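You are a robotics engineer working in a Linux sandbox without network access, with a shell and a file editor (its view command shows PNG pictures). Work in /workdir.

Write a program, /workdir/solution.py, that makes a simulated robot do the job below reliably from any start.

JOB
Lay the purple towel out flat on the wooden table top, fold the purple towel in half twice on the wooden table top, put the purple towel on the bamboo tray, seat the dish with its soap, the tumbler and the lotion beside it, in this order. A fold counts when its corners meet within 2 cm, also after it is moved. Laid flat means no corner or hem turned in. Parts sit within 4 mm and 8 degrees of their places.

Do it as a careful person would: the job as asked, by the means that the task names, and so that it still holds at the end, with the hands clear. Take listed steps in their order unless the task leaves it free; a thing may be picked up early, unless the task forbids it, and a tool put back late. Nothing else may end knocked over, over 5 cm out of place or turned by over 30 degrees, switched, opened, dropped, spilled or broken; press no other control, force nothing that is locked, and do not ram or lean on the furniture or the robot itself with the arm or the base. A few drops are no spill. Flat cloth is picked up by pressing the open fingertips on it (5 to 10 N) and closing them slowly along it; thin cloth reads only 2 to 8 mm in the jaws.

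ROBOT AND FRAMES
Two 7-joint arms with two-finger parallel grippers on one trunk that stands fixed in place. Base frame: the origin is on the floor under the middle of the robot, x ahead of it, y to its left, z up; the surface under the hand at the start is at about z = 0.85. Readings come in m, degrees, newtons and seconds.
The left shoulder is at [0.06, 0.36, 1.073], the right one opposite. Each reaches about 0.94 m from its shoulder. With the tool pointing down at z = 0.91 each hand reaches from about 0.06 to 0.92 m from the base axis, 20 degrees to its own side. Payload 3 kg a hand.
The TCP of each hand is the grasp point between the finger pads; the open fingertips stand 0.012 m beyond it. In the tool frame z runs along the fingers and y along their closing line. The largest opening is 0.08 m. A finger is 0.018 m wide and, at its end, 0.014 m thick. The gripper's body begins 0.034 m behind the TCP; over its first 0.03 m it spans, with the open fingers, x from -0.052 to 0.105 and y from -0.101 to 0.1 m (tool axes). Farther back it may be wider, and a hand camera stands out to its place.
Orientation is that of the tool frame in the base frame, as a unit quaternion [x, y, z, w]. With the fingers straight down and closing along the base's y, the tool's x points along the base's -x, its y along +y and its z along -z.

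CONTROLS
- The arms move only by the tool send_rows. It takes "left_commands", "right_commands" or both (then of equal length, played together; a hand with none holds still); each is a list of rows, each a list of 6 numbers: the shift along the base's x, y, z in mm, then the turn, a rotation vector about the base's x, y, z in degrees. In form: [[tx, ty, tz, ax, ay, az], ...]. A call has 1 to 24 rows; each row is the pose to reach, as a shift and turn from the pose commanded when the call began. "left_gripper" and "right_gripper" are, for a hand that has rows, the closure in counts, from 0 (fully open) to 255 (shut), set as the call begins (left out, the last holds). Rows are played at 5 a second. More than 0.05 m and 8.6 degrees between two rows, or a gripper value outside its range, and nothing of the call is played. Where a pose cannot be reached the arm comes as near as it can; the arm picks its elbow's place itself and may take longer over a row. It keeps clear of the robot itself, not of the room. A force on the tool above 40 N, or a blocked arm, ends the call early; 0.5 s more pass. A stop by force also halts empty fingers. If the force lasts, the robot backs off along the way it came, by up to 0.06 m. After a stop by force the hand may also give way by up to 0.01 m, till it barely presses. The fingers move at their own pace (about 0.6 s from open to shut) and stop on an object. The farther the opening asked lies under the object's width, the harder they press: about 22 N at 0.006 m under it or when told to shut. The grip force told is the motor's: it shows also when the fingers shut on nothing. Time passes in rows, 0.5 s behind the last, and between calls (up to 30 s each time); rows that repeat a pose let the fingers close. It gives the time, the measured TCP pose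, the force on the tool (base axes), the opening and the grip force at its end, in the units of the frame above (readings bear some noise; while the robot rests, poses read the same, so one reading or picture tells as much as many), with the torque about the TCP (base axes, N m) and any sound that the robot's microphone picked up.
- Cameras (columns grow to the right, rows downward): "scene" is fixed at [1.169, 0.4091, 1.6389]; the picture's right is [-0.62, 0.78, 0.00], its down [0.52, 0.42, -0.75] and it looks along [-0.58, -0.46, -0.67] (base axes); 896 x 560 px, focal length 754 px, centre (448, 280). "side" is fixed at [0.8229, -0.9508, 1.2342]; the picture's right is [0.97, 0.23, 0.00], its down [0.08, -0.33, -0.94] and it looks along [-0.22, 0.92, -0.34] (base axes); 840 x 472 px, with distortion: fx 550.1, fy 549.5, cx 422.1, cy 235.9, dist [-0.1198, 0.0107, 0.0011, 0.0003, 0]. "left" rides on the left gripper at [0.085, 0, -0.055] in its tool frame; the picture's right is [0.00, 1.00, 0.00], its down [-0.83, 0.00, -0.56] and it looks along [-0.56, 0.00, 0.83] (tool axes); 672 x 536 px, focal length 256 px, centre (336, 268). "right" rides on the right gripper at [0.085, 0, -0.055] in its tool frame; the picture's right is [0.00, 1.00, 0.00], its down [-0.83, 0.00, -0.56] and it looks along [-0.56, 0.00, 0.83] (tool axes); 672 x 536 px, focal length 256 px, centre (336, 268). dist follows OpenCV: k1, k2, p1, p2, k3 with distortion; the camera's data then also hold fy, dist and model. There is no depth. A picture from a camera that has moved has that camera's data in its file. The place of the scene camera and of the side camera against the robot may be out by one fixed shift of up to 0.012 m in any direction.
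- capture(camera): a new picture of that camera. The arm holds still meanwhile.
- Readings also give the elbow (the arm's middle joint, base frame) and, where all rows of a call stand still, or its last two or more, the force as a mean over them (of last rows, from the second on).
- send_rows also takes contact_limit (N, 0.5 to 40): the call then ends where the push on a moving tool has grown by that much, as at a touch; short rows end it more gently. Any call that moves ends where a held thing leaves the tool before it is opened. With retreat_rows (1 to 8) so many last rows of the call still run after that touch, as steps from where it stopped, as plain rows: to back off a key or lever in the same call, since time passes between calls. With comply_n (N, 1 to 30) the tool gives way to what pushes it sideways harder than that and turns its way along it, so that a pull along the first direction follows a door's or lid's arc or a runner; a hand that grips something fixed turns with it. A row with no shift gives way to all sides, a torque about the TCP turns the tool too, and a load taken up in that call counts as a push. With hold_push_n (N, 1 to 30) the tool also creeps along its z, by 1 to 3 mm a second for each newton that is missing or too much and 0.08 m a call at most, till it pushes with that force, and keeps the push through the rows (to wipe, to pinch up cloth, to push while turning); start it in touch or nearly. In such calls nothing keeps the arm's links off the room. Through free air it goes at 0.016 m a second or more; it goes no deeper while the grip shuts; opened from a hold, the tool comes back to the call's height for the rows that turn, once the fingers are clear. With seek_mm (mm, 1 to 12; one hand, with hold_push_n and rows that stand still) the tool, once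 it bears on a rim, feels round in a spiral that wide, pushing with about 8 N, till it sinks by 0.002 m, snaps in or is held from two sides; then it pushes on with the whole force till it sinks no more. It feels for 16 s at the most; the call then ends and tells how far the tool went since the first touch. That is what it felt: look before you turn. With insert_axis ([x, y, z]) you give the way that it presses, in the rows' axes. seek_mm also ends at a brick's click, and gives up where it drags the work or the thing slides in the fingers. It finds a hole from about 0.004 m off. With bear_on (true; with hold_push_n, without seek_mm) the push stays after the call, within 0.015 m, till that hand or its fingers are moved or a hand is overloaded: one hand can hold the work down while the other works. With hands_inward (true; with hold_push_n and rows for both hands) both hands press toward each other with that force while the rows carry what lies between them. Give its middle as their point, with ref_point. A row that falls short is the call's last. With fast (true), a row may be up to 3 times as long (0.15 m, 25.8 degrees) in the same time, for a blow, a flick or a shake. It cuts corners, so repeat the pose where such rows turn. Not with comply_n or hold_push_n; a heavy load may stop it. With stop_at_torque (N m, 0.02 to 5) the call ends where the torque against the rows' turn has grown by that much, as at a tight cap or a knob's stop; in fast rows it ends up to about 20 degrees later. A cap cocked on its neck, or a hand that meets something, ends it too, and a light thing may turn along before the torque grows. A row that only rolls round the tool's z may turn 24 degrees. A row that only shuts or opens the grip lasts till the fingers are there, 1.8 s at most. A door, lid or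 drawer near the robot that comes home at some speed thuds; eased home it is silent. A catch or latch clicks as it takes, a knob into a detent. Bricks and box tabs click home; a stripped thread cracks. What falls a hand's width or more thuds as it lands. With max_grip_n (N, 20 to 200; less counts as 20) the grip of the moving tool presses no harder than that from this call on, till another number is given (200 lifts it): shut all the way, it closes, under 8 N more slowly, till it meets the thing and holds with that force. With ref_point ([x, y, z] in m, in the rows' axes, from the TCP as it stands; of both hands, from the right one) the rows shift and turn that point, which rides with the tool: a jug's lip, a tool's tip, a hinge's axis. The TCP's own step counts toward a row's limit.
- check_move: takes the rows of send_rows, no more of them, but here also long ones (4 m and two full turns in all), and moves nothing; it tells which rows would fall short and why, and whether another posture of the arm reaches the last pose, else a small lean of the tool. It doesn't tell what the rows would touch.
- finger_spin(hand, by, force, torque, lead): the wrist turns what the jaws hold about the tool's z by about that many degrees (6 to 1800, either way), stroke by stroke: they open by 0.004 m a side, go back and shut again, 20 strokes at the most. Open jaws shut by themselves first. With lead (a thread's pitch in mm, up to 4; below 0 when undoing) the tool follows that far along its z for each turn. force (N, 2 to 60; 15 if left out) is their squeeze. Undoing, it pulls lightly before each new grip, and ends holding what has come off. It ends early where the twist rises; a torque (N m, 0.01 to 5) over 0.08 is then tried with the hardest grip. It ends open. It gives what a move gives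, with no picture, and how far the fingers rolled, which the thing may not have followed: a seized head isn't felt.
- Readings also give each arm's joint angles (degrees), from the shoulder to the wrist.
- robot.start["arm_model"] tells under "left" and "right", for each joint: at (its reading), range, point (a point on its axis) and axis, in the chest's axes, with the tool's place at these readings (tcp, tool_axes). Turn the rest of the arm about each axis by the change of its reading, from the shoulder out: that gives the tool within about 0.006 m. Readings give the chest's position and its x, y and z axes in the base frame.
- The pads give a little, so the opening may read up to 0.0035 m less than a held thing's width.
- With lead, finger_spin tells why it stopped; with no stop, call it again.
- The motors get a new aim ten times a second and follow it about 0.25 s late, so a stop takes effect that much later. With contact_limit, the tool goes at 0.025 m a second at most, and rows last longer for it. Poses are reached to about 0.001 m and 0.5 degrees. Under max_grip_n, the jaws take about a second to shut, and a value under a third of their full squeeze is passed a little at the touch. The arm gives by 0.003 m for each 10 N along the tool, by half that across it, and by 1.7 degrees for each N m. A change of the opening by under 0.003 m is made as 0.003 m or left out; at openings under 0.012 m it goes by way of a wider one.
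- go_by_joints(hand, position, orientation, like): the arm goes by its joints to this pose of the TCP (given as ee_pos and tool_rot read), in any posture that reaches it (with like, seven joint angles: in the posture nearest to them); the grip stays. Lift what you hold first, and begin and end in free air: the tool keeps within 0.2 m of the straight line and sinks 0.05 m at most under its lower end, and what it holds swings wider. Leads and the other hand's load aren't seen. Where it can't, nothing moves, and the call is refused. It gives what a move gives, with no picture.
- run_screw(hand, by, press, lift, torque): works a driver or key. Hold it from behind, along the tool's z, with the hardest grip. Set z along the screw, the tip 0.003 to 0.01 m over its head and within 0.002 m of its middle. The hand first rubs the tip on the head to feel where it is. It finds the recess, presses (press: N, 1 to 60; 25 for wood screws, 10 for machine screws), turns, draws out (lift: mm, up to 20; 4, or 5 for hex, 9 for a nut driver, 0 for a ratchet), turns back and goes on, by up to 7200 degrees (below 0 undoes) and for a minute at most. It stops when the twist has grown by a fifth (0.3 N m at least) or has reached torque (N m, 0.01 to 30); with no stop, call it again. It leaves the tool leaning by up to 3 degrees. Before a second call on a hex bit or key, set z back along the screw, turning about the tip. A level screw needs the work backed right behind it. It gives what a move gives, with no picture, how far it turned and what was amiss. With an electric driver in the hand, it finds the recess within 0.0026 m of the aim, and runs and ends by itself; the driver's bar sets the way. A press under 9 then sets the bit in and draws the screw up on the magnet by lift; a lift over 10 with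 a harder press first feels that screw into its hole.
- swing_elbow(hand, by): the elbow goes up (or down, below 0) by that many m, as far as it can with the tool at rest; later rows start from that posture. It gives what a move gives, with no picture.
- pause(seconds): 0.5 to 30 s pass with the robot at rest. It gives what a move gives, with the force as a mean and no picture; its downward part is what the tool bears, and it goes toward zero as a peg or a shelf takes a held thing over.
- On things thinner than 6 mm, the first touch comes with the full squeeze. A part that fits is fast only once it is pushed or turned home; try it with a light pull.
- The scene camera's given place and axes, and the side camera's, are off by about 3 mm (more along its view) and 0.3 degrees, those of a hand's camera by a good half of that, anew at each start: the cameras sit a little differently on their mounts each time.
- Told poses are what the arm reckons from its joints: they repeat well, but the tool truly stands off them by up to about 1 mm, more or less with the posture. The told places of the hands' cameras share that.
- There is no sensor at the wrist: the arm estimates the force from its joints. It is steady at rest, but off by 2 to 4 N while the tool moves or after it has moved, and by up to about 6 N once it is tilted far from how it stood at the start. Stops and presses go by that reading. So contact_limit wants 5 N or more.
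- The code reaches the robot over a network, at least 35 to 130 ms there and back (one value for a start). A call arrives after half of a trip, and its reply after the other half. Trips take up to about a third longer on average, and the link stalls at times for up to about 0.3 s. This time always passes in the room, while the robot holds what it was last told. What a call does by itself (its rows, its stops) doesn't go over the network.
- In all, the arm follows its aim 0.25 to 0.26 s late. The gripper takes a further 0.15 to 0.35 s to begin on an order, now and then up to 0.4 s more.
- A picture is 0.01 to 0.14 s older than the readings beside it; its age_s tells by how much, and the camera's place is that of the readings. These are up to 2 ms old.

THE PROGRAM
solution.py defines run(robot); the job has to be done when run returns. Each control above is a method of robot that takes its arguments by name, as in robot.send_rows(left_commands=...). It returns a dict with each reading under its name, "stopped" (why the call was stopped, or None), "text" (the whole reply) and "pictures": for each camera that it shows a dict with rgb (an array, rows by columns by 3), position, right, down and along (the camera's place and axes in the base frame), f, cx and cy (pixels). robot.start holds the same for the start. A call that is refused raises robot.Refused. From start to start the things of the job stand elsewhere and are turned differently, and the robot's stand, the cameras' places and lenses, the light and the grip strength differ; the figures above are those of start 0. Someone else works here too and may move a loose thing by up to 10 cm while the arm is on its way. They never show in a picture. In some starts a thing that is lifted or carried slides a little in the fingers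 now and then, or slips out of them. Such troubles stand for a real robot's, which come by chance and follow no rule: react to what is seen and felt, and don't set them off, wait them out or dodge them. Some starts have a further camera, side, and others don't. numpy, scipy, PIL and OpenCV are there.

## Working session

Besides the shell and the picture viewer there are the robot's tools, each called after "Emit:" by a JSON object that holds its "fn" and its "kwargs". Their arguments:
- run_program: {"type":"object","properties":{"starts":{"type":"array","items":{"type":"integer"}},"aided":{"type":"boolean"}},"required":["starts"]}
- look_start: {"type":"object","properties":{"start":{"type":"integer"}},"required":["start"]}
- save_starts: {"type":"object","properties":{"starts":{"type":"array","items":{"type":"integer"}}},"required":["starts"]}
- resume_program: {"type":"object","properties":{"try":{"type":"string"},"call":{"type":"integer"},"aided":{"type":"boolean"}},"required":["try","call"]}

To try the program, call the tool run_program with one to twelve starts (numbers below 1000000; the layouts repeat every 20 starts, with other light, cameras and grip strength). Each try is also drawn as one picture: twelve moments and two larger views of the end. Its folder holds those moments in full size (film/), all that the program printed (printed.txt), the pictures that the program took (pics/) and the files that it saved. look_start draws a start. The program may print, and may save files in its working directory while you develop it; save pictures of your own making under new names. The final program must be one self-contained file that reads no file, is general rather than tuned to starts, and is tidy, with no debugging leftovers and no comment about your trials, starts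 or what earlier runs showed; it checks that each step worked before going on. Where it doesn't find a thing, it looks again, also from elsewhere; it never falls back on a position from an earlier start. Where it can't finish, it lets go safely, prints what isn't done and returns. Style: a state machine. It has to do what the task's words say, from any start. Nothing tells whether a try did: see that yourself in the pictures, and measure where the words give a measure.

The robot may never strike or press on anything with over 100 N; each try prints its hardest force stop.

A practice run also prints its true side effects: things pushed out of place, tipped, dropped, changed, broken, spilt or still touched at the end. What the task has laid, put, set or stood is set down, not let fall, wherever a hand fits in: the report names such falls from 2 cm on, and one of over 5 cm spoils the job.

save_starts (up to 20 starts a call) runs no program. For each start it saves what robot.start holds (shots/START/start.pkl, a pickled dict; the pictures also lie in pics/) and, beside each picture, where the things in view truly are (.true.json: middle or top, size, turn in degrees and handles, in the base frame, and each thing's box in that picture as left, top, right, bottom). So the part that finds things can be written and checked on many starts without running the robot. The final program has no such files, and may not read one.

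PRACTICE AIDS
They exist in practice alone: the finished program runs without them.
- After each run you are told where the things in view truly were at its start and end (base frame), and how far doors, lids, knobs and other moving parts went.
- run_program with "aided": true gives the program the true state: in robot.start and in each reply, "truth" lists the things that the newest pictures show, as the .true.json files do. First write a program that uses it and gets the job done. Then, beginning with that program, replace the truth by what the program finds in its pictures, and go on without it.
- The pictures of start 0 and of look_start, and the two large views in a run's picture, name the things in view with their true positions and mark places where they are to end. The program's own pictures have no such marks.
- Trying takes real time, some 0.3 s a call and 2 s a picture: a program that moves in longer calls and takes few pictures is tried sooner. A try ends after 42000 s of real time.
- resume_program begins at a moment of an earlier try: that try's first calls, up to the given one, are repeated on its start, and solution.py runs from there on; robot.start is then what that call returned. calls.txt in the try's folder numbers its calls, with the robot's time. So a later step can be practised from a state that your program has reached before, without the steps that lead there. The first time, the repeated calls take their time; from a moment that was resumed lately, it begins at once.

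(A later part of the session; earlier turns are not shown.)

Emit:
{"fn": "run_program", "kwargs": {"starts": [11,31,51,71,91,111,131,151], "aided": true}}

```text
start 11: the program ran to its end; ended at 204 s after 149 calls; force stops 0; side effects: none; picture: runs/007_start11/film.png
truly, at the start (base frame, m): purple towel middle [0.547, 0.232, 0.862], its own corners [[0.593, 0.096, 0.853], [0.601, 0.095, 0.871], [0.553, 0.375, 0.878], [0.479, 0.365, 0.853]], 31% lying open; wooden table top top [0.785, -0.3, 0.85], turned -90.0 degrees; bamboo tray top [0.665, -0.317, 0.856], turned -90.0 degrees; ribbed soap dish middle [0.467, -0.257, 0.864], turned -3.0 degrees; guest soap middle [0.461, -0.36, 0.867], turned -58.0 degrees; teal tumbler middle [0.457, -0.442, 0.894], turned -93.0 degrees; guest lotion bottle middle [0.453, -0.508, 0.894], turned -93.0 degrees; guest goods tray middle [0.461, -0.368, 0.854], turned -93.0 degrees; bamboo guest tray middle [0.665, -0.37, 0.863], turned -90.0 degrees; foundation brush middle [0.81, 0.157, 0.857], turned 87.0 degrees; pink tablet middle [0.73, 0.314, 0.857], turned 90.0 degrees; worn brush head middle [0.898, 0.0, 1.043], turned -90.0 degrees; orange tablet middle [0.709, 0.335, 0.857], turned 90.0 degrees; tablet dish middle [0.73, 0.335, 0.857], turned 90.0 degrees; toothbrush button middle [0.885, 0.0, 0.95], slid to -0.0 (shut 0.0, open 0.003); powder brush middle [0.85, 0.157, 0.86], turned 94.0 degrees
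truly, at the end (base frame, m): purple towel middle [0.63, -0.14, 0.876], its own corners [[0.542, -0.127, 0.867], [0.647, -0.156, 0.853], [0.604, -0.143, 0.877], [0.642, -0.175, 0.858]], 21% lying open; wooden table top top [0.785, -0.3, 0.85], turned -90.0 degrees; bamboo tray top [0.665, -0.317, 0.856], turned -90.0 degrees; ribbed soap dish middle [0.467, -0.257, 0.864], turned -3.0 degrees; guest soap middle [0.461, -0.36, 0.867], turned -58.0 degrees; teal tumbler middle [0.457, -0.442, 0.894], turned -93.0 degrees; guest lotion bottle middle [0.453, -0.508, 0.894], turned -93.0 degrees; bamboo guest tray middle [0.665, -0.37, 0.863], turned -90.0 degrees; guest goods tray middle [0.461, -0.368, 0.854], turned -93.0 degrees; new brush head middle [0.862, -0.05, 0.892], turned 90.0 degrees; toothbrush button middle [0.885, 0.0, 0.95], slid to -0.0 (shut 0.0, open 0.003); tweezers leg middle [0.727, -0.764, 0.858], turned to -0.0 degrees (shut 6.0, open 0.0); electric toothbrush middle [0.9, 0.0, 0.925], turned -90.0 degrees; worn brush head middle [0.898, 0.0, 1.043], turned -90.0 degrees; battery tester middle [0.97, -0.185, 0.867], turned -90.0 degrees; battery tester button middle [0.978, -0.204, 0.874], slid to -0.0 (shut 0.0, open 0.003)
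truly, parts that move: toothbrush button slides from 0 (shut) to 3 (open) mm: -0 at the start, -0 to -0 on the way, -0 at the end; brush washer start button slides from 0 (shut) to 3 (open) mm: -0 at the start, -0 to -0 on the way, -0 at the end; tweezers leg turns from 6 (shut) to 0 (open) degrees: -0 at the start, -0 to -0 on the way, -0 at the end; battery tester button slides from 0 (shut) to 3 (open) mm: -0 at the start, -0 to -0 on the way, -0 at the end

start 31: the program ran to its end; ended at 181 s after 150 calls; force stops 0; side effects: none; picture: runs/007_start31/film.png
truly, at the start (base frame, m): purple towel middle [0.547, 0.232, 0.862], its own corners [[0.593, 0.096, 0.853], [0.601, 0.095, 0.871], [0.553, 0.375, 0.878], [0.479, 0.365, 0.853]], 31% lying open; wooden table top top [0.785, -0.3, 0.85], turned -90.0 degrees; bamboo tray top [0.665, -0.317, 0.856], turned -90.0 degrees; ribbed soap dish middle [0.467, -0.257, 0.864], turned -3.0 degrees; guest soap middle [0.461, -0.36, 0.867], turned -58.0 degrees; teal tumbler middle [0.457, -0.442, 0.894], turned -93.0 degrees; guest lotion bottle middle [0.453, -0.508, 0.894], turned -93.0 degrees; guest goods tray middle [0.461, -0.368, 0.854], turned -93.0 degrees; bamboo guest tray middle [0.665, -0.37, 0.863], turned -90.0 degrees; worn brush head middle [0.898, 0.0, 1.043], turned -90.0 degrees; pink tablet middle [0.73, 0.314, 0.857], turned 90.0 degrees; orange tablet middle [0.709, 0.335, 0.857], turned 90.0 degrees; foundation brush middle [0.81, 0.157, 0.857], turned 87.0 degrees; tablet dish middle [0.73, 0.335, 0.857], turned 90.0 degrees; yellow tablet middle [0.751, 0.335, 0.857], turned 90.0 degrees; white tablet middle [0.73, 0.356, 0.857], turned 90.0 degrees
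truly, at the end (base frame, m): purple towel middle [0.666, -0.147, 0.871], its own corners [[0.755, -0.197, 0.865], [0.74, -0.202, 0.853], [0.753, -0.175, 0.902], [0.745, -0.215, 0.879]], 21% lying open; wooden table top top [0.785, -0.3, 0.85], turned -90.0 degrees; bamboo tray top [0.665, -0.317, 0.856], turned -90.0 degrees; ribbed soap dish middle [0.467, -0.257, 0.864], turned -3.0 degrees; guest soap middle [0.461, -0.36, 0.867], turned -58.0 degrees; teal tumbler middle [0.457, -0.442, 0.894], turned -93.0 degrees; guest lotion bottle middle [0.453, -0.508, 0.894], turned -93.0 degrees; new brush head middle [0.862, -0.05, 0.892], turned 90.0 degrees; toothbrush button middle [0.885, 0.0, 0.95], slid to -0.0 (shut 0.0, open 0.003); worn brush head middle [0.898, 0.0, 1.043], turned -90.0 degrees; guest goods tray middle [0.461, -0.368, 0.854], turned -93.0 degrees; bamboo guest tray middle [0.665, -0.37, 0.863], turned -90.0 degrees; electric toothbrush middle [0.9, 0.0, 0.925], turned -90.0 degrees; battery tester middle [0.97, -0.185, 0.867], turned -90.0 degrees; battery tester button middle [0.978, -0.204, 0.874], slid to -0.0 (shut 0.0, open 0.003); tweezers leg middle [0.727, -0.764, 0.858], turned to -0.0 degrees (shut 6.0, open 0.0)
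truly, parts that move: toothbrush button slides from 0 (shut) to 3 (open) mm: -0 at the start, -0 to -0 on the way, -0 at the end; battery tester button slides from 0 (shut) to 3 (open) mm: -0 at the start, -0 to -0 on the way, -0 at the end; tweezers leg turns from 6 (shut) to 0 (open) degrees: -0 at the start, -0 to -0 on the way, -0 at the end

start 51: the program ran to its end; ended at 183 s after 148 calls; force stops 0; side effects: none; picture: runs/007_start51/film.png
truly, at the start (base frame, m): purple towel middle [0.547, 0.232, 0.862], its own corners [[0.593, 0.097, 0.853], [0.6, 0.096, 0.871], [0.553, 0.375, 0.878], [0.479, 0.365, 0.853]], 31% lying open; wooden table top top [0.785, -0.3, 0.85], turned -90.0 degrees; bamboo tray top [0.665, -0.316, 0.856], turned -90.0 degrees; ribbed soap dish middle [0.467, -0.256, 0.864], turned -3.0 degrees; guest soap middle [0.462, -0.36, 0.867], turned -58.0 degrees; teal tumbler middle [0.457, -0.442, 0.894], turned -93.0 degrees; guest lotion bottle middle [0.453, -0.508, 0.894], turned -93.0 degrees; guest goods tray middle [0.461, -0.368, 0.854], turned -93.0 degrees; bamboo guest tray middle [0.665, -0.37, 0.863], turned -90.0 degrees; worn brush head middle [0.898, 0.0, 1.043], turned -90.0 degrees; foundation brush middle [0.81, 0.157, 0.857], turned 87.0 degrees; toothbrush button middle [0.885, 0.0, 0.95], slid to -0.0 (shut 0.0, open 0.003); pink tablet middle [0.73, 0.314, 0.857], turned 90.0 degrees; powder brush middle [0.85, 0.157, 0.86], turned 94.0 degrees; orange tablet middle [0.709, 0.335, 0.857], turned 90.0 degrees; tablet dish middle [0.73, 0.335, 0.857], turned 90.0 degrees
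truly, at the end (base frame, m): purple towel middle [0.678, -0.146, 0.868], its own corners [[0.799, -0.154, 0.853], [0.754, -0.149, 0.852], [0.748, -0.126, 0.876], [0.781, -0.165, 0.871]], 25% lying open; wooden table top top [0.785, -0.3, 0.85], turned -90.0 degrees; bamboo tray top [0.665, -0.316, 0.856], turned -90.0 degrees; ribbed soap dish middle [0.467, -0.256, 0.864], turned -3.0 degrees; guest soap middle [0.462, -0.36, 0.867], turned -58.0 degrees; teal tumbler middle [0.457, -0.442, 0.894], turned -93.0 degrees; guest lotion bottle middle [0.453, -0.508, 0.894], turned -93.0 degrees; new brush head middle [0.862, -0.05, 0.892], turned 90.0 degrees; bamboo guest tray middle [0.665, -0.37, 0.863], turned -90.0 degrees; toothbrush button middle [0.885, 0.0, 0.95], slid to -0.0 (shut 0.0, open 0.003); electric toothbrush middle [0.9, 0.0, 0.925], turned -90.0 degrees; guest goods tray middle [0.461, -0.368, 0.854], turned -93.0 degrees; worn brush head middle [0.898, 0.0, 1.043], turned -90.0 degrees; battery tester middle [0.97, -0.185, 0.867], turned -90.0 degrees; battery tester button middle [0.978, -0.204, 0.874], slid to -0.0 (shut 0.0, open 0.003); tweezers leg middle [0.727, -0.763, 0.858], turned to -0.0 degrees (shut 6.0, open 0.0)
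truly, parts that move: toothbrush button slides from 0 (shut) to 3 (open) mm: -0 at the start, -0 to -0 on the way, -0 at the end; nail lamp start button slides from 0 (shut) to 3 (open) mm: -0 at the start, -0 to -0 on the way, -0 at the end; battery tester button slides from 0 (shut) to 3 (open) mm: -0 at the start, -0 to -0 on the way, -0 at the end; tweezers leg turns from 6 (shut) to 0 (open) degrees: -0 at the start, -0 to -0 on the way, -0 at the end

start 71: the program ran to its end; ended at 189 s after 148 calls; force stops 0; side effects: none; picture: runs/007_start71/film.png
truly, at the start (base frame, m): purple towel middle [0.547, 0.232, 0.862], its own corners [[0.593, 0.097, 0.853], [0.6, 0.096, 0.871], [0.553, 0.375, 0.878], [0.479, 0.365, 0.853]], 31% lying open; wooden table top top [0.785, -0.3, 0.85], turned -90.0 degrees; bamboo tray top [0.665, -0.316, 0.856], turned -90.0 degrees; ribbed soap dish middle [0.467, -0.256, 0.864], turned -3.0 degrees; guest soap middle [0.462, -0.36, 0.867], turned -58.0 degrees; teal tumbler middle [0.457, -0.442, 0.894], turned -93.0 degrees; guest lotion bottle middle [0.453, -0.508, 0.894], turned -93.0 degrees; guest goods tray middle [0.461, -0.368, 0.854], turned -93.0 degrees; bamboo guest tray middle [0.665, -0.37, 0.863], turned -90.0 degrees
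truly, at the end (base frame, m): purple towel middle [0.659, -0.155, 0.874], its own corners [[0.746, -0.199, 0.861], [0.734, -0.202, 0.854], [0.755, -0.18, 0.884], [0.729, -0.229, 0.867]], 23% lying open; wooden table top top [0.785, -0.3, 0.85], turned -90.0 degrees; bamboo tray top [0.665, -0.316, 0.856], turned -90.0 degrees; ribbed soap dish middle [0.467, -0.256, 0.864], turned -3.0 degrees; guest soap middle [0.462, -0.36, 0.867], turned -58.0 degrees; teal tumbler middle [0.457, -0.442, 0.894], turned -93.0 degrees; guest lotion bottle middle [0.453, -0.508, 0.894], turned -93.0 degrees; new brush head middle [0.862, -0.05, 0.892], turned 90.0 degrees; bamboo guest tray middle [0.665, -0.37, 0.863], turned -90.0 degrees; toothbrush button middle [0.885, 0.0, 0.95], slid to -0.0 (shut 0.0, open 0.003); guest goods tray middle [0.461, -0.368, 0.854], turned -93.0 degrees; worn brush head middle [0.898, 0.0, 1.043], turned -90.0 degrees; electric toothbrush middle [0.9, 0.0, 0.925], turned -90.0 degrees; battery tester middle [0.97, -0.185, 0.867], turned -90.0 degrees; battery tester button middle [0.978, -0.204, 0.874], slid to -0.0 (shut 0.0, open 0.003); foundation brush middle [0.81, 0.157, 0.857], turned 87.0 degrees
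truly, parts that move: toothbrush button slides from 0 (shut) to 3 (open) mm: -0 at the start, -0 to -0 on the way, -0 at the end; battery tester button slides from 0 (shut) to 3 (open) mm: -0 at the start, -0 to -0 on the way, -0 at the end

start 91: the program ran to its end; ended at 192 s after 148 calls; force stops 0; side effects: none; picture: runs/007_start91/film.png
truly, at the start (base frame, m): purple towel middle [0.547, 0.232, 0.862], its own corners [[0.593, 0.096, 0.853], [0.601, 0.095, 0.871], [0.553, 0.375, 0.878], [0.479, 0.365, 0.853]], 31% lying open; wooden table top top [0.785, -0.3, 0.85], turned -90.0 degrees; bamboo tray top [0.665, -0.317, 0.856], turned -90.0 degrees; ribbed soap dish middle [0.467, -0.257, 0.864], turned -3.0 degrees; guest soap middle [0.461, -0.36, 0.867], turned -58.0 degrees; teal tumbler middle [0.457, -0.442, 0.894], turned -93.0 degrees; guest lotion bottle middle [0.453, -0.508, 0.894], turned -93.0 degrees; guest goods tray middle [0.461, -0.368, 0.854], turned -93.0 degrees; bamboo guest tray middle [0.665, -0.37, 0.863], turned -90.0 degrees; orange tablet middle [0.709, 0.335, 0.857], turned 90.0 degrees; pink tablet middle [0.73, 0.314, 0.857], turned 90.0 degrees; worn brush head middle [0.898, 0.0, 1.043], turned -90.0 degrees; foundation brush middle [0.81, 0.157, 0.857], turned 87.0 degrees; tablet dish middle [0.73, 0.335, 0.857], turned 90.0 degrees; white tablet middle [0.73, 0.356, 0.857], turned 90.0 degrees; yellow tablet middle [0.751, 0.335, 0.857], turned 90.0 degrees
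truly, at the end (base frame, m): purple towel middle [0.642, -0.169, 0.872], its own corners [[0.737, -0.219, 0.879], [0.702, -0.23, 0.876], [0.717, -0.228, 0.892], [0.727, -0.245, 0.863]], 25% lying open; wooden table top top [0.785, -0.3, 0.85], turned -90.0 degrees; bamboo tray top [0.665, -0.317, 0.856], turned -90.0 degrees; ribbed soap dish middle [0.467, -0.257, 0.864], turned -3.0 degrees; guest soap middle [0.461, -0.36, 0.867], turned -58.0 degrees; teal tumbler middle [0.457, -0.442, 0.894], turned -93.0 degrees; guest lotion bottle middle [0.453, -0.508, 0.894], turned -93.0 degrees; bamboo guest tray middle [0.665, -0.37, 0.863], turned -90.0 degrees; new brush head middle [0.862, -0.05, 0.892], turned 90.0 degrees; guest goods tray middle [0.461, -0.368, 0.854], turned -93.0 degrees; toothbrush button middle [0.885, 0.0, 0.95], slid to -0.0 (shut 0.0, open 0.003); electric toothbrush middle [0.9, 0.0, 0.925], turned -90.0 degrees; worn brush head middle [0.898, 0.0, 1.043], turned -90.0 degrees; battery tester middle [0.97, -0.185, 0.867], turned -90.0 degrees; battery tester button middle [0.978, -0.204, 0.874], slid to -0.0 (shut 0.0, open 0.003); tweezers middle [0.733, -0.765, 0.858], turned -88.0 degrees
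truly, parts that move: toothbrush button slides from 0 (shut) to 3 (open) mm: -0 at the start, -0 to -0 on the way, -0 at the end; battery tester button slides from 0 (shut) to 3 (open) mm: -0 at the start, -0 to -0 on the way, -0 at the end

start 111: the program ran to its end; ended at 189 s after 149 calls; force stops 0; side effects: none; picture: runs/007_start111/film.png
truly, at the start (base frame, m): purple towel middle [0.547, 0.232, 0.862], its own corners [[0.593, 0.097, 0.853], [0.6, 0.096, 0.871], [0.553, 0.375, 0.878], [0.479, 0.365, 0.853]], 31% lying open; wooden table top top [0.785, -0.3, 0.85], turned -90.0 degrees; bamboo tray top [0.665, -0.316, 0.856], turned -90.0 degrees; ribbed soap dish middle [0.467, -0.256, 0.864], turned -3.0 degrees; guest soap middle [0.462, -0.36, 0.867], turned -58.0 degrees; teal tumbler middle [0.457, -0.442, 0.894], turned -93.0 degrees; guest lotion bottle middle [0.453, -0.508, 0.894], turned -93.0 degrees; guest goods tray middle [0.461, -0.368, 0.854], turned -93.0 degrees; bamboo guest tray middle [0.665, -0.37, 0.863], turned -90.0 degrees; worn brush head middle [0.898, 0.0, 1.043], turned -90.0 degrees; toothbrush button middle [0.885, 0.0, 0.95], slid to -0.0 (shut 0.0, open 0.003); foundation brush middle [0.81, 0.157, 0.857], turned 87.0 degrees; new brush head middle [0.862, -0.05, 0.892], turned 90.0 degrees; electric toothbrush middle [0.9, 0.0, 0.925], turned -90.0 degrees; powder brush middle [0.85, 0.157, 0.86], turned 94.0 degrees; pink tablet middle [0.73, 0.314, 0.857], turned 90.0 degrees
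truly, at the end (base frame, m): purple towel middle [0.669, -0.096, 0.866], its own corners [[0.761, -0.152, 0.859], [0.757, -0.155, 0.854], [0.758, -0.175, 0.853], [0.751, -0.138, 0.864]], 27% lying open; wooden table top top [0.785, -0.3, 0.85], turned -90.0 degrees; bamboo tray top [0.665, -0.316, 0.856], turned -90.0 degrees; ribbed soap dish middle [0.467, -0.256, 0.864], turned -3.0 degrees; guest soap middle [0.462, -0.36, 0.867], turned -58.0 degrees; teal tumbler middle [0.457, -0.442, 0.894], turned -93.0 degrees; guest lotion bottle middle [0.453, -0.508, 0.894], turned -93.0 degrees; new brush head middle [0.862, -0.05, 0.892], turned 90.0 degrees; toothbrush button middle [0.885, 0.0, 0.95], slid to -0.0 (shut 0.0, open 0.003); worn brush head middle [0.898, 0.0, 1.043], turned -90.0 degrees; electric toothbrush middle [0.9, 0.0, 0.925], turned -90.0 degrees; guest goods tray middle [0.461, -0.368, 0.854], turned -93.0 degrees; bamboo guest tray middle [0.665, -0.37, 0.863], turned -90.0 degrees; battery tester middle [0.97, -0.185, 0.867], turned -90.0 degrees; battery tester button middle [0.978, -0.204, 0.874], slid to -0.0 (shut 0.0, open 0.003); tweezers leg middle [0.727, -0.763, 0.858], turned to -0.0 degrees (shut 6.0, open 0.0)
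truly, parts that move: toothbrush button slides from 0 (shut) to 3 (open) mm: -0 at the start, -0 to -0 on the way, -0 at the end; nail lamp start button slides from 0 (shut) to 3 (open) mm: -0 at the start, -0 to -0 on the way, -0 at the end; tweezers leg turns from 6 (shut) to 0 (open) degrees: -0 at the start, -0 to -0 on the way, -0 at the end; battery tester button slides from 0 (shut) to 3 (open) mm: -0 at the start, -0 to -0 on the way, -0 at the end

start 131: the program ran to its end; ended at 183 s after 148 calls; force stops 0; side effects: none; picture: runs/007_start131/film.png
truly, at the start (base frame, m): purple towel middle [0.547, 0.232, 0.862], its own corners [[0.593, 0.096, 0.853], [0.601, 0.095, 0.871], [0.553, 0.375, 0.878], [0.479, 0.365, 0.853]], 31% lying open; wooden table top top [0.785, -0.3, 0.85], turned -90.0 degrees; bamboo tray top [0.665, -0.317, 0.856], turned -90.0 degrees; ribbed soap dish middle [0.467, -0.257, 0.864], turned -3.0 degrees; guest soap middle [0.461, -0.36, 0.867], turned -58.0 degrees; teal tumbler middle [0.457, -0.442, 0.894], turned -93.0 degrees; guest lotion bottle middle [0.453, -0.508, 0.894], turned -93.0 degrees; bamboo guest tray middle [0.665, -0.37, 0.863], turned -90.0 degrees; guest goods tray middle [0.461, -0.368, 0.854], turned -93.0 degrees; worn brush head middle [0.898, 0.0, 1.043], turned -90.0 degrees; foundation brush middle [0.81, 0.157, 0.857], turned 87.0 degrees; pink tablet middle [0.73, 0.314, 0.857], turned 90.0 degrees; orange tablet middle [0.709, 0.335, 0.857], turned 90.0 degrees; toothbrush button middle [0.885, 0.0, 0.95], slid to -0.0 (shut 0.0, open 0.003); tablet dish middle [0.73, 0.335, 0.857], turned 90.0 degrees; yellow tablet middle [0.751, 0.335, 0.857], turned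 90.0 degrees
truly, at the end (base frame, m): purple towel middle [0.675, -0.135, 0.872], its own corners [[0.77, -0.194, 0.857], [0.749, -0.153, 0.853], [0.762, -0.133, 0.883], [0.77, -0.148, 0.884]], 22% lying open; wooden table top top [0.785, -0.3, 0.85], turned -90.0 degrees; bamboo tray top [0.665, -0.317, 0.856], turned -90.0 degrees; ribbed soap dish middle [0.467, -0.257, 0.864], turned -3.0 degrees; guest soap middle [0.461, -0.36, 0.867], turned -58.0 degrees; teal tumbler middle [0.457, -0.442, 0.894], turned -93.0 degrees; guest lotion bottle middle [0.453, -0.508, 0.894], turned -93.0 degrees; new brush head middle [0.862, -0.05, 0.892], turned 90.0 degrees; toothbrush button middle [0.885, 0.0, 0.95], slid to -0.0 (shut 0.0, open 0.003); bamboo guest tray middle [0.665, -0.37, 0.863], turned -90.0 degrees; electric toothbrush middle [0.9, 0.0, 0.925], turned -90.0 degrees; guest goods tray middle [0.461, -0.368, 0.854], turned -93.0 degrees; battery tester middle [0.97, -0.185, 0.867], turned -90.0 degrees; battery tester button middle [0.978, -0.204, 0.874], slid to -0.0 (shut 0.0, open 0.003); tweezers leg middle [0.727, -0.764, 0.858], turned to -0.0 degrees (shut 6.0, open 0.0); tweezers middle [0.733, -0.765, 0.858], turned -88.0 degrees
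truly, parts that move: toothbrush button slides from 0 (shut) to 3 (open) mm: -0 at the start, -0 to -0 on the way, -0 at the end; brush washer start button slides from 0 (shut) to 3 (open) mm: -0 at the start, -0 to -0 on the way, -0 at the end; nail lamp start button slides from 0 (shut) to 3 (open) mm: -0 at the start, -0 to -0 on the way, -0 at the end; tweezers leg turns from 6 (shut) to 0 (open) degrees: -0 at the start, -0 to -0 on the way, -0 at the end; battery tester button slides from 0 (shut) to 3 (open) mm: -0 at the start, -0 to -0 on the way, -0 at the end

start 151: the program ran to its end; ended at 188 s after 149 calls; force stops 1, the hardest at 40 N; side effects: none; picture: runs/007_start151/film.png
truly, at the start (base frame, m): purple towel middle [0.547, 0.232, 0.862], its own corners [[0.593, 0.097, 0.853], [0.6, 0.096, 0.871], [0.553, 0.375, 0.878], [0.479, 0.365, 0.853]], 31% lying open; wooden table top top [0.785, -0.3, 0.85], turned -90.0 degrees; bamboo tray top [0.665, -0.316, 0.856], turned -90.0 degrees; ribbed soap dish middle [0.467, -0.256, 0.864], turned -3.0 degrees; guest soap middle [0.462, -0.36, 0.867], turned -58.0 degrees; teal tumbler middle [0.457, -0.442, 0.894], turned -93.0 degrees; guest lotion bottle middle [0.453, -0.508, 0.894], turned -93.0 degrees; guest goods tray middle [0.461, -0.368, 0.854], turned -93.0 degrees; bamboo guest tray middle [0.665, -0.37, 0.863], turned -90.0 degrees
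truly, at the end (base frame, m): purple towel middle [0.651, -0.165, 0.874], its own corners [[0.757, -0.187, 0.87], [0.722, -0.199, 0.876], [0.739, -0.199, 0.89], [0.735, -0.231, 0.866]], 23% lying open; wooden table top top [0.785, -0.3, 0.85], turned -90.0 degrees; bamboo tray top [0.665, -0.316, 0.856], turned -90.0 degrees; ribbed soap dish middle [0.467, -0.256, 0.864], turned -3.0 degrees; guest soap middle [0.462, -0.36, 0.867], turned -58.0 degrees; teal tumbler middle [0.457, -0.442, 0.894], turned -93.0 degrees; guest lotion bottle middle [0.453, -0.508, 0.894], turned -93.0 degrees; new brush head middle [0.862, -0.05, 0.892], turned 90.0 degrees; bamboo guest tray middle [0.665, -0.37, 0.863], turned -90.0 degrees; guest goods tray middle [0.461, -0.368, 0.854], turned -93.0 degrees; toothbrush button middle [0.885, 0.0, 0.95], slid to -0.0 (shut 0.0, open 0.003); worn brush head middle [0.898, 0.0, 1.043], turned -90.0 degrees; electric toothbrush middle [0.9, 0.0, 0.925], turned -90.0 degrees; battery tester middle [0.97, -0.185, 0.867], turned -90.0 degrees; battery tester button middle [0.978, -0.204, 0.874], slid to -0.0 (shut 0.0, open 0.003); foundation brush middle [0.81, 0.157, 0.857], turned 87.0 degrees
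truly, parts that move: toothbrush button slides from 0 (shut) to 3 (open) mm: -0 at the start, -0 to -0 on the way, -0 at the end; brush washer start button slides from 0 (shut) to 3 (open) mm: -0 at the start, -0 to -0 on the way, -0 at the end; battery tester button slides from 0 (shut) to 3 (open) mm: -0 at the start, -0 to -0 on the way, -0 at the end
```

```bash
cd /workdir; ls; ls runs; cat dev/base.py
```

```text
dev
pics
runs
shots
solution.py
start0
002_start1
003_start15
004_start11
004_start13
004_start2
004_start6
006_start11
006_start111
006_start12
006_start131
006_start151
006_start25
006_start31
006_start32
006_start45
006_start51
006_start71
006_start91
007_start11
007_start111
007_start131
007_start151
007_start31
007_start51
007_start71
007_start91
import math, time, json
import numpy as np, cv2
from scipy.spatial.transform import Rotation as Rot

def print(*a, **k):
    with open('log.txt', 'a') as f: f.write(' '.join(str(x) for x in a) + '\n')
DOWN = Rot.from_quat([0, 1, 0, 0])
def tool(yaw=0., pitch=0., roll=0.):
    """yaw about base z; pitch>0 leans the fingers toward the yawed +x; roll>0 toward the yawed +y."""
    return Rot.from_euler('z', yaw, degrees=True) * Rot.from_euler('y', -pitch, degrees=True) * Rot.from_euler('x', roll, degrees=True) * DOWN

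class Arms:
    def __init__(s, robot):
        s.robot = robot; s.r = robot.start
        s.p = {h: np.array(s.r[h + '_ee_pos'], float) for h in ('left', 'right')}
        s.R = {h: Rot.from_quat(s.r[h + '_tool_rot']) for h in ('left', 'right')}
    def pos(s, h): return np.array(s.r[h + '_ee_pos'], float)
    def rot(s, h): return Rot.from_quat(s.r[h + '_tool_rot'])
    def sync(s, h): s.p[h] = s.pos(h); s.R[h] = s.rot(h)
    def show(s, tag=''):
        r = s.r
        print(tag, 't=%.1f' % r['time'], (r['stopped'] or '')[:70], *['%s p%s F%s o%.4f g%.0f' % (h[0], r[h + '_ee_pos'], r[h + '_wrist_force'], r[h + '_opening'], r[h + '_grasp_force']) for h in ('left', 'right')], 'real %.0f' % (time.time() % 10000), flush=True)
    def play(s, paths, grip=None, **kw):
        paths = {h: list(v) for h, v in paths.items()}
        for h, v in paths.items():
            k = math.ceil(max(np.linalg.norm(v[0][0] - s.p[h]) / 0.048, np.degrees((v[0][1] * s.R[h].inv()).magnitude()) / 8.4))
            if k > 1:
                w = (v[0][1] * s.R[h].inv()).as_rotvec()
                paths[h] = [(s.p[h] + (v[0][0] - s.p[h]) * j / k, Rot.from_rotvec(w * j / k) * s.R[h]) for j in range(1, k)] + v
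        n = max(len(v) for v in paths.values())
        paths = {h: v + [v[-1]] * (n - len(v)) for h, v in paths.items()}
        k = math.ceil(n / 24); m = math.ceil(n / k)
        for i in range(0, n, m):
            a = dict(kw)
            for h, v in paths.items():
                a[h + '_commands'] = [[float(x) for x in np.r_[(p - s.p[h]) * 1000, (R * s.R[h].inv()).as_rotvec(degrees=True)]] for p, R in v[i:i + m]]
                if grip and h in grip: a[h + '_gripper'] = int(grip[h])
            s.r = s.robot.send_rows(**a)
            short = [l for l in s.r['text'].split('\n') if 'out of reach' in l or 'short' in l]
            if short: print('   !!', short)
            for h in ('left', 'right'): s.sync(h)
            if s.r['stopped']: print('   STOP', s.r['stopped'][:70])
            if s.r['stopped'] or short: break
        return s.r
    def go(s, step=0.04, turn=7., grip=None, hold=0, left=None, right=None, **kw):
        goals = {h: g for h, g in (('left', left), ('right', right)) if g is not None}
        n = 1; G = {}
        for h, (p, R) in goals.items():
            p = s.p[h] if p is None else np.array(p, float); R = s.R[h] if R is None else R
            w = (R * s.R[h].inv()).as_rotvec(); G[h] = (p, w)
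            n = max(n, math.ceil(np.linalg.norm(p - s.p[h]) / step - 1e-6), math.ceil(np.degrees(np.linalg.norm(w)) / turn - 1e-6))
        ts = [(i + 1) / n for i in range(n)] + [1] * hold
        return s.play({h: [(s.p[h] + (p - s.p[h]) * t, Rot.from_rotvec(w * t) * s.R[h]) for t in ts] for h, (p, w) in G.items()}, grip, **kw)
    def cap(s, cam):
        r = s.robot.capture(camera=cam)
        s.last = r
        return r['pictures'][cam]
def truth(r, name):
    for t in r.get('truth', []):
        if t['name'] == name: return t
def cnt(o): return int(round(255 * (1 - o / 0.08)))
def tw(A, tag=''):
    t = truth(getattr(A, 'r'), 'purple towel')
    if t: print('  TOWEL', tag, t['own_corners'], 'open', t['lies_open'], 'top', t['top_z'], 'c', t['centre'], flush=True)
    return t
def obs(A, tag, *cams):
    for c in cams: A.cap(c)
    t = truth(A.last if cams else A.r, 'purple towel')
    if t: print('  OBS', tag, t['own_corners'], 'open', t['lies_open'], 'top', t['top_z'], flush=True)
    return t
def V(*a): return np.array(a, float)
def unit(v): return v / np.linalg.norm(v)

Z = 0.85
B = ('left', 'right')
def ang(v): return math.degrees(math.atan2(v[1], v[0]))
def flat(p, z): return V(p[0], p[1], z)
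def lean(R, axis_yaw, deg):
    """fingers lean toward the horizontal direction axis_yaw"""
    a = math.radians(axis_yaw)
    return Rot.from_rotvec(V(math.sin(a), -math.cos(a), 0) * math.radians(deg)) * R
def TC(A): return np.array(truth(A.r, 'purple towel')['own_corners'])
def mm(v): return np.round(np.array(v) * 1000).astype(int).tolist()
def jaw(A, hs): return ' '.join('%s o%.1f g%.0f z%.1f' % (h[0], A.r[h + '_opening'] * 1000, A.r[h + '_grasp_force'], (A.r[h + '_ee_pos'][2] - Z) * 1000) for h in hs)
def still(hs): return {h: (None, None) for h in hs}
def pinch(A, G, op, top, force=8, tag='', again=255):
    if not isinstance(op, dict): op = {h: op for h in G}
    if max(np.linalg.norm((A.p[h] - p)[:2]) for h, (p, R) in G.items()) > 0.012 or any(abs(A.r[h + '_opening'] - op[h]) > 0.002 for h in G):
        A.go(grip={h: cnt(op[h]) for h in G}, **{h: (flat(p, max(Z + 0.05, A.p[h][2] - 0.12)), R) for h, (p, R) in G.items()})
    A.go(**{h: (flat(p, Z + top + 0.012), R) for h, (p, R) in G.items()})
    A.go(hold_push_n=force, hold=4, **still(G)); a = jaw(A, G) + str([A.r[h + '_wrist_force'][2] for h in G])
    A.go(hold_push_n=force, hold=3, grip={h: 255 for h in G}, **still(G)); b = jaw(A, G)
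    if again: A.go(grip={h: again for h in G}, **{h: (A.p[h] + [0, 0, 0.004], None) for h in G})
    print('PINCH', tag, 't%.0f' % A.r['time'], a, '|', b, '|', jaw(A, G))
    for h in G: A.cap(h)
def release(A, hs, op=0.035, up=0.1, shift=(0, 0)):
    A.go(grip={h: cnt(op) for h in hs}, **still(hs))
    A.go(**{h: (A.p[h] + [shift[0], shift[1], up], None) for h in hs})
def layflat(A, e, ty, yc):
    C = TC(A); u = unit((C[2] - C[1]) * [1, 1, 0]); n = V(-u[1], u[0], 0); a = ang(u) - 90
    pinch(A, {'left': (C[2] - u * 0.022 + n * 0.026, tool(a - 90)), 'right': (C[1] + u * 0.022 + n * 0.022, tool(a + 90))}, 0.03, 0.016, tag='hem')
    w = np.linalg.norm((A.p['left'] - A.p['right'])[:2]) / 2
    Y = {'left': yc + w, 'right': yc - w}; W = {'left': -90, 'right': 90}
    A.go(step=0.03, **{h: (A.p[h] + [0, 0, 0.12], None) for h in B})
    A.go(step=0.035, **{h: (V(e + 0.035, Y[h], 1.21), tool(W[h])) for h in B}, hold=1)
    A.go(step=0.025, **{h: (V(e + 0.035, Y[h], 1.16), None) for h in B})
    need = {h: np.interp(np.hypot(e + 0.335 - 0.06, Y[h] - (0.36 if h == 'left' else -0.36)), [0.78, 0.83, 0.87, 0.895], [0, 15, 30, 42]) for h in B}
    A.go(step=0.035, **{h: (V(e + 0.335, Y[h], 0.872 + need[h] * 0.0003), lean(tool(W[h]), 25 if h == 'right' else 0, need[h])) for h in B}); print('down', jaw(A, B))
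    release(A, B, up=0.05, shift=(-0.02, 0))
    A.go(**{h: (V(e + 0.1, Y[h], 1.0), tool(W[h])) for h in B})
    obs(A, 'FLAT', 'left', 'right')
```

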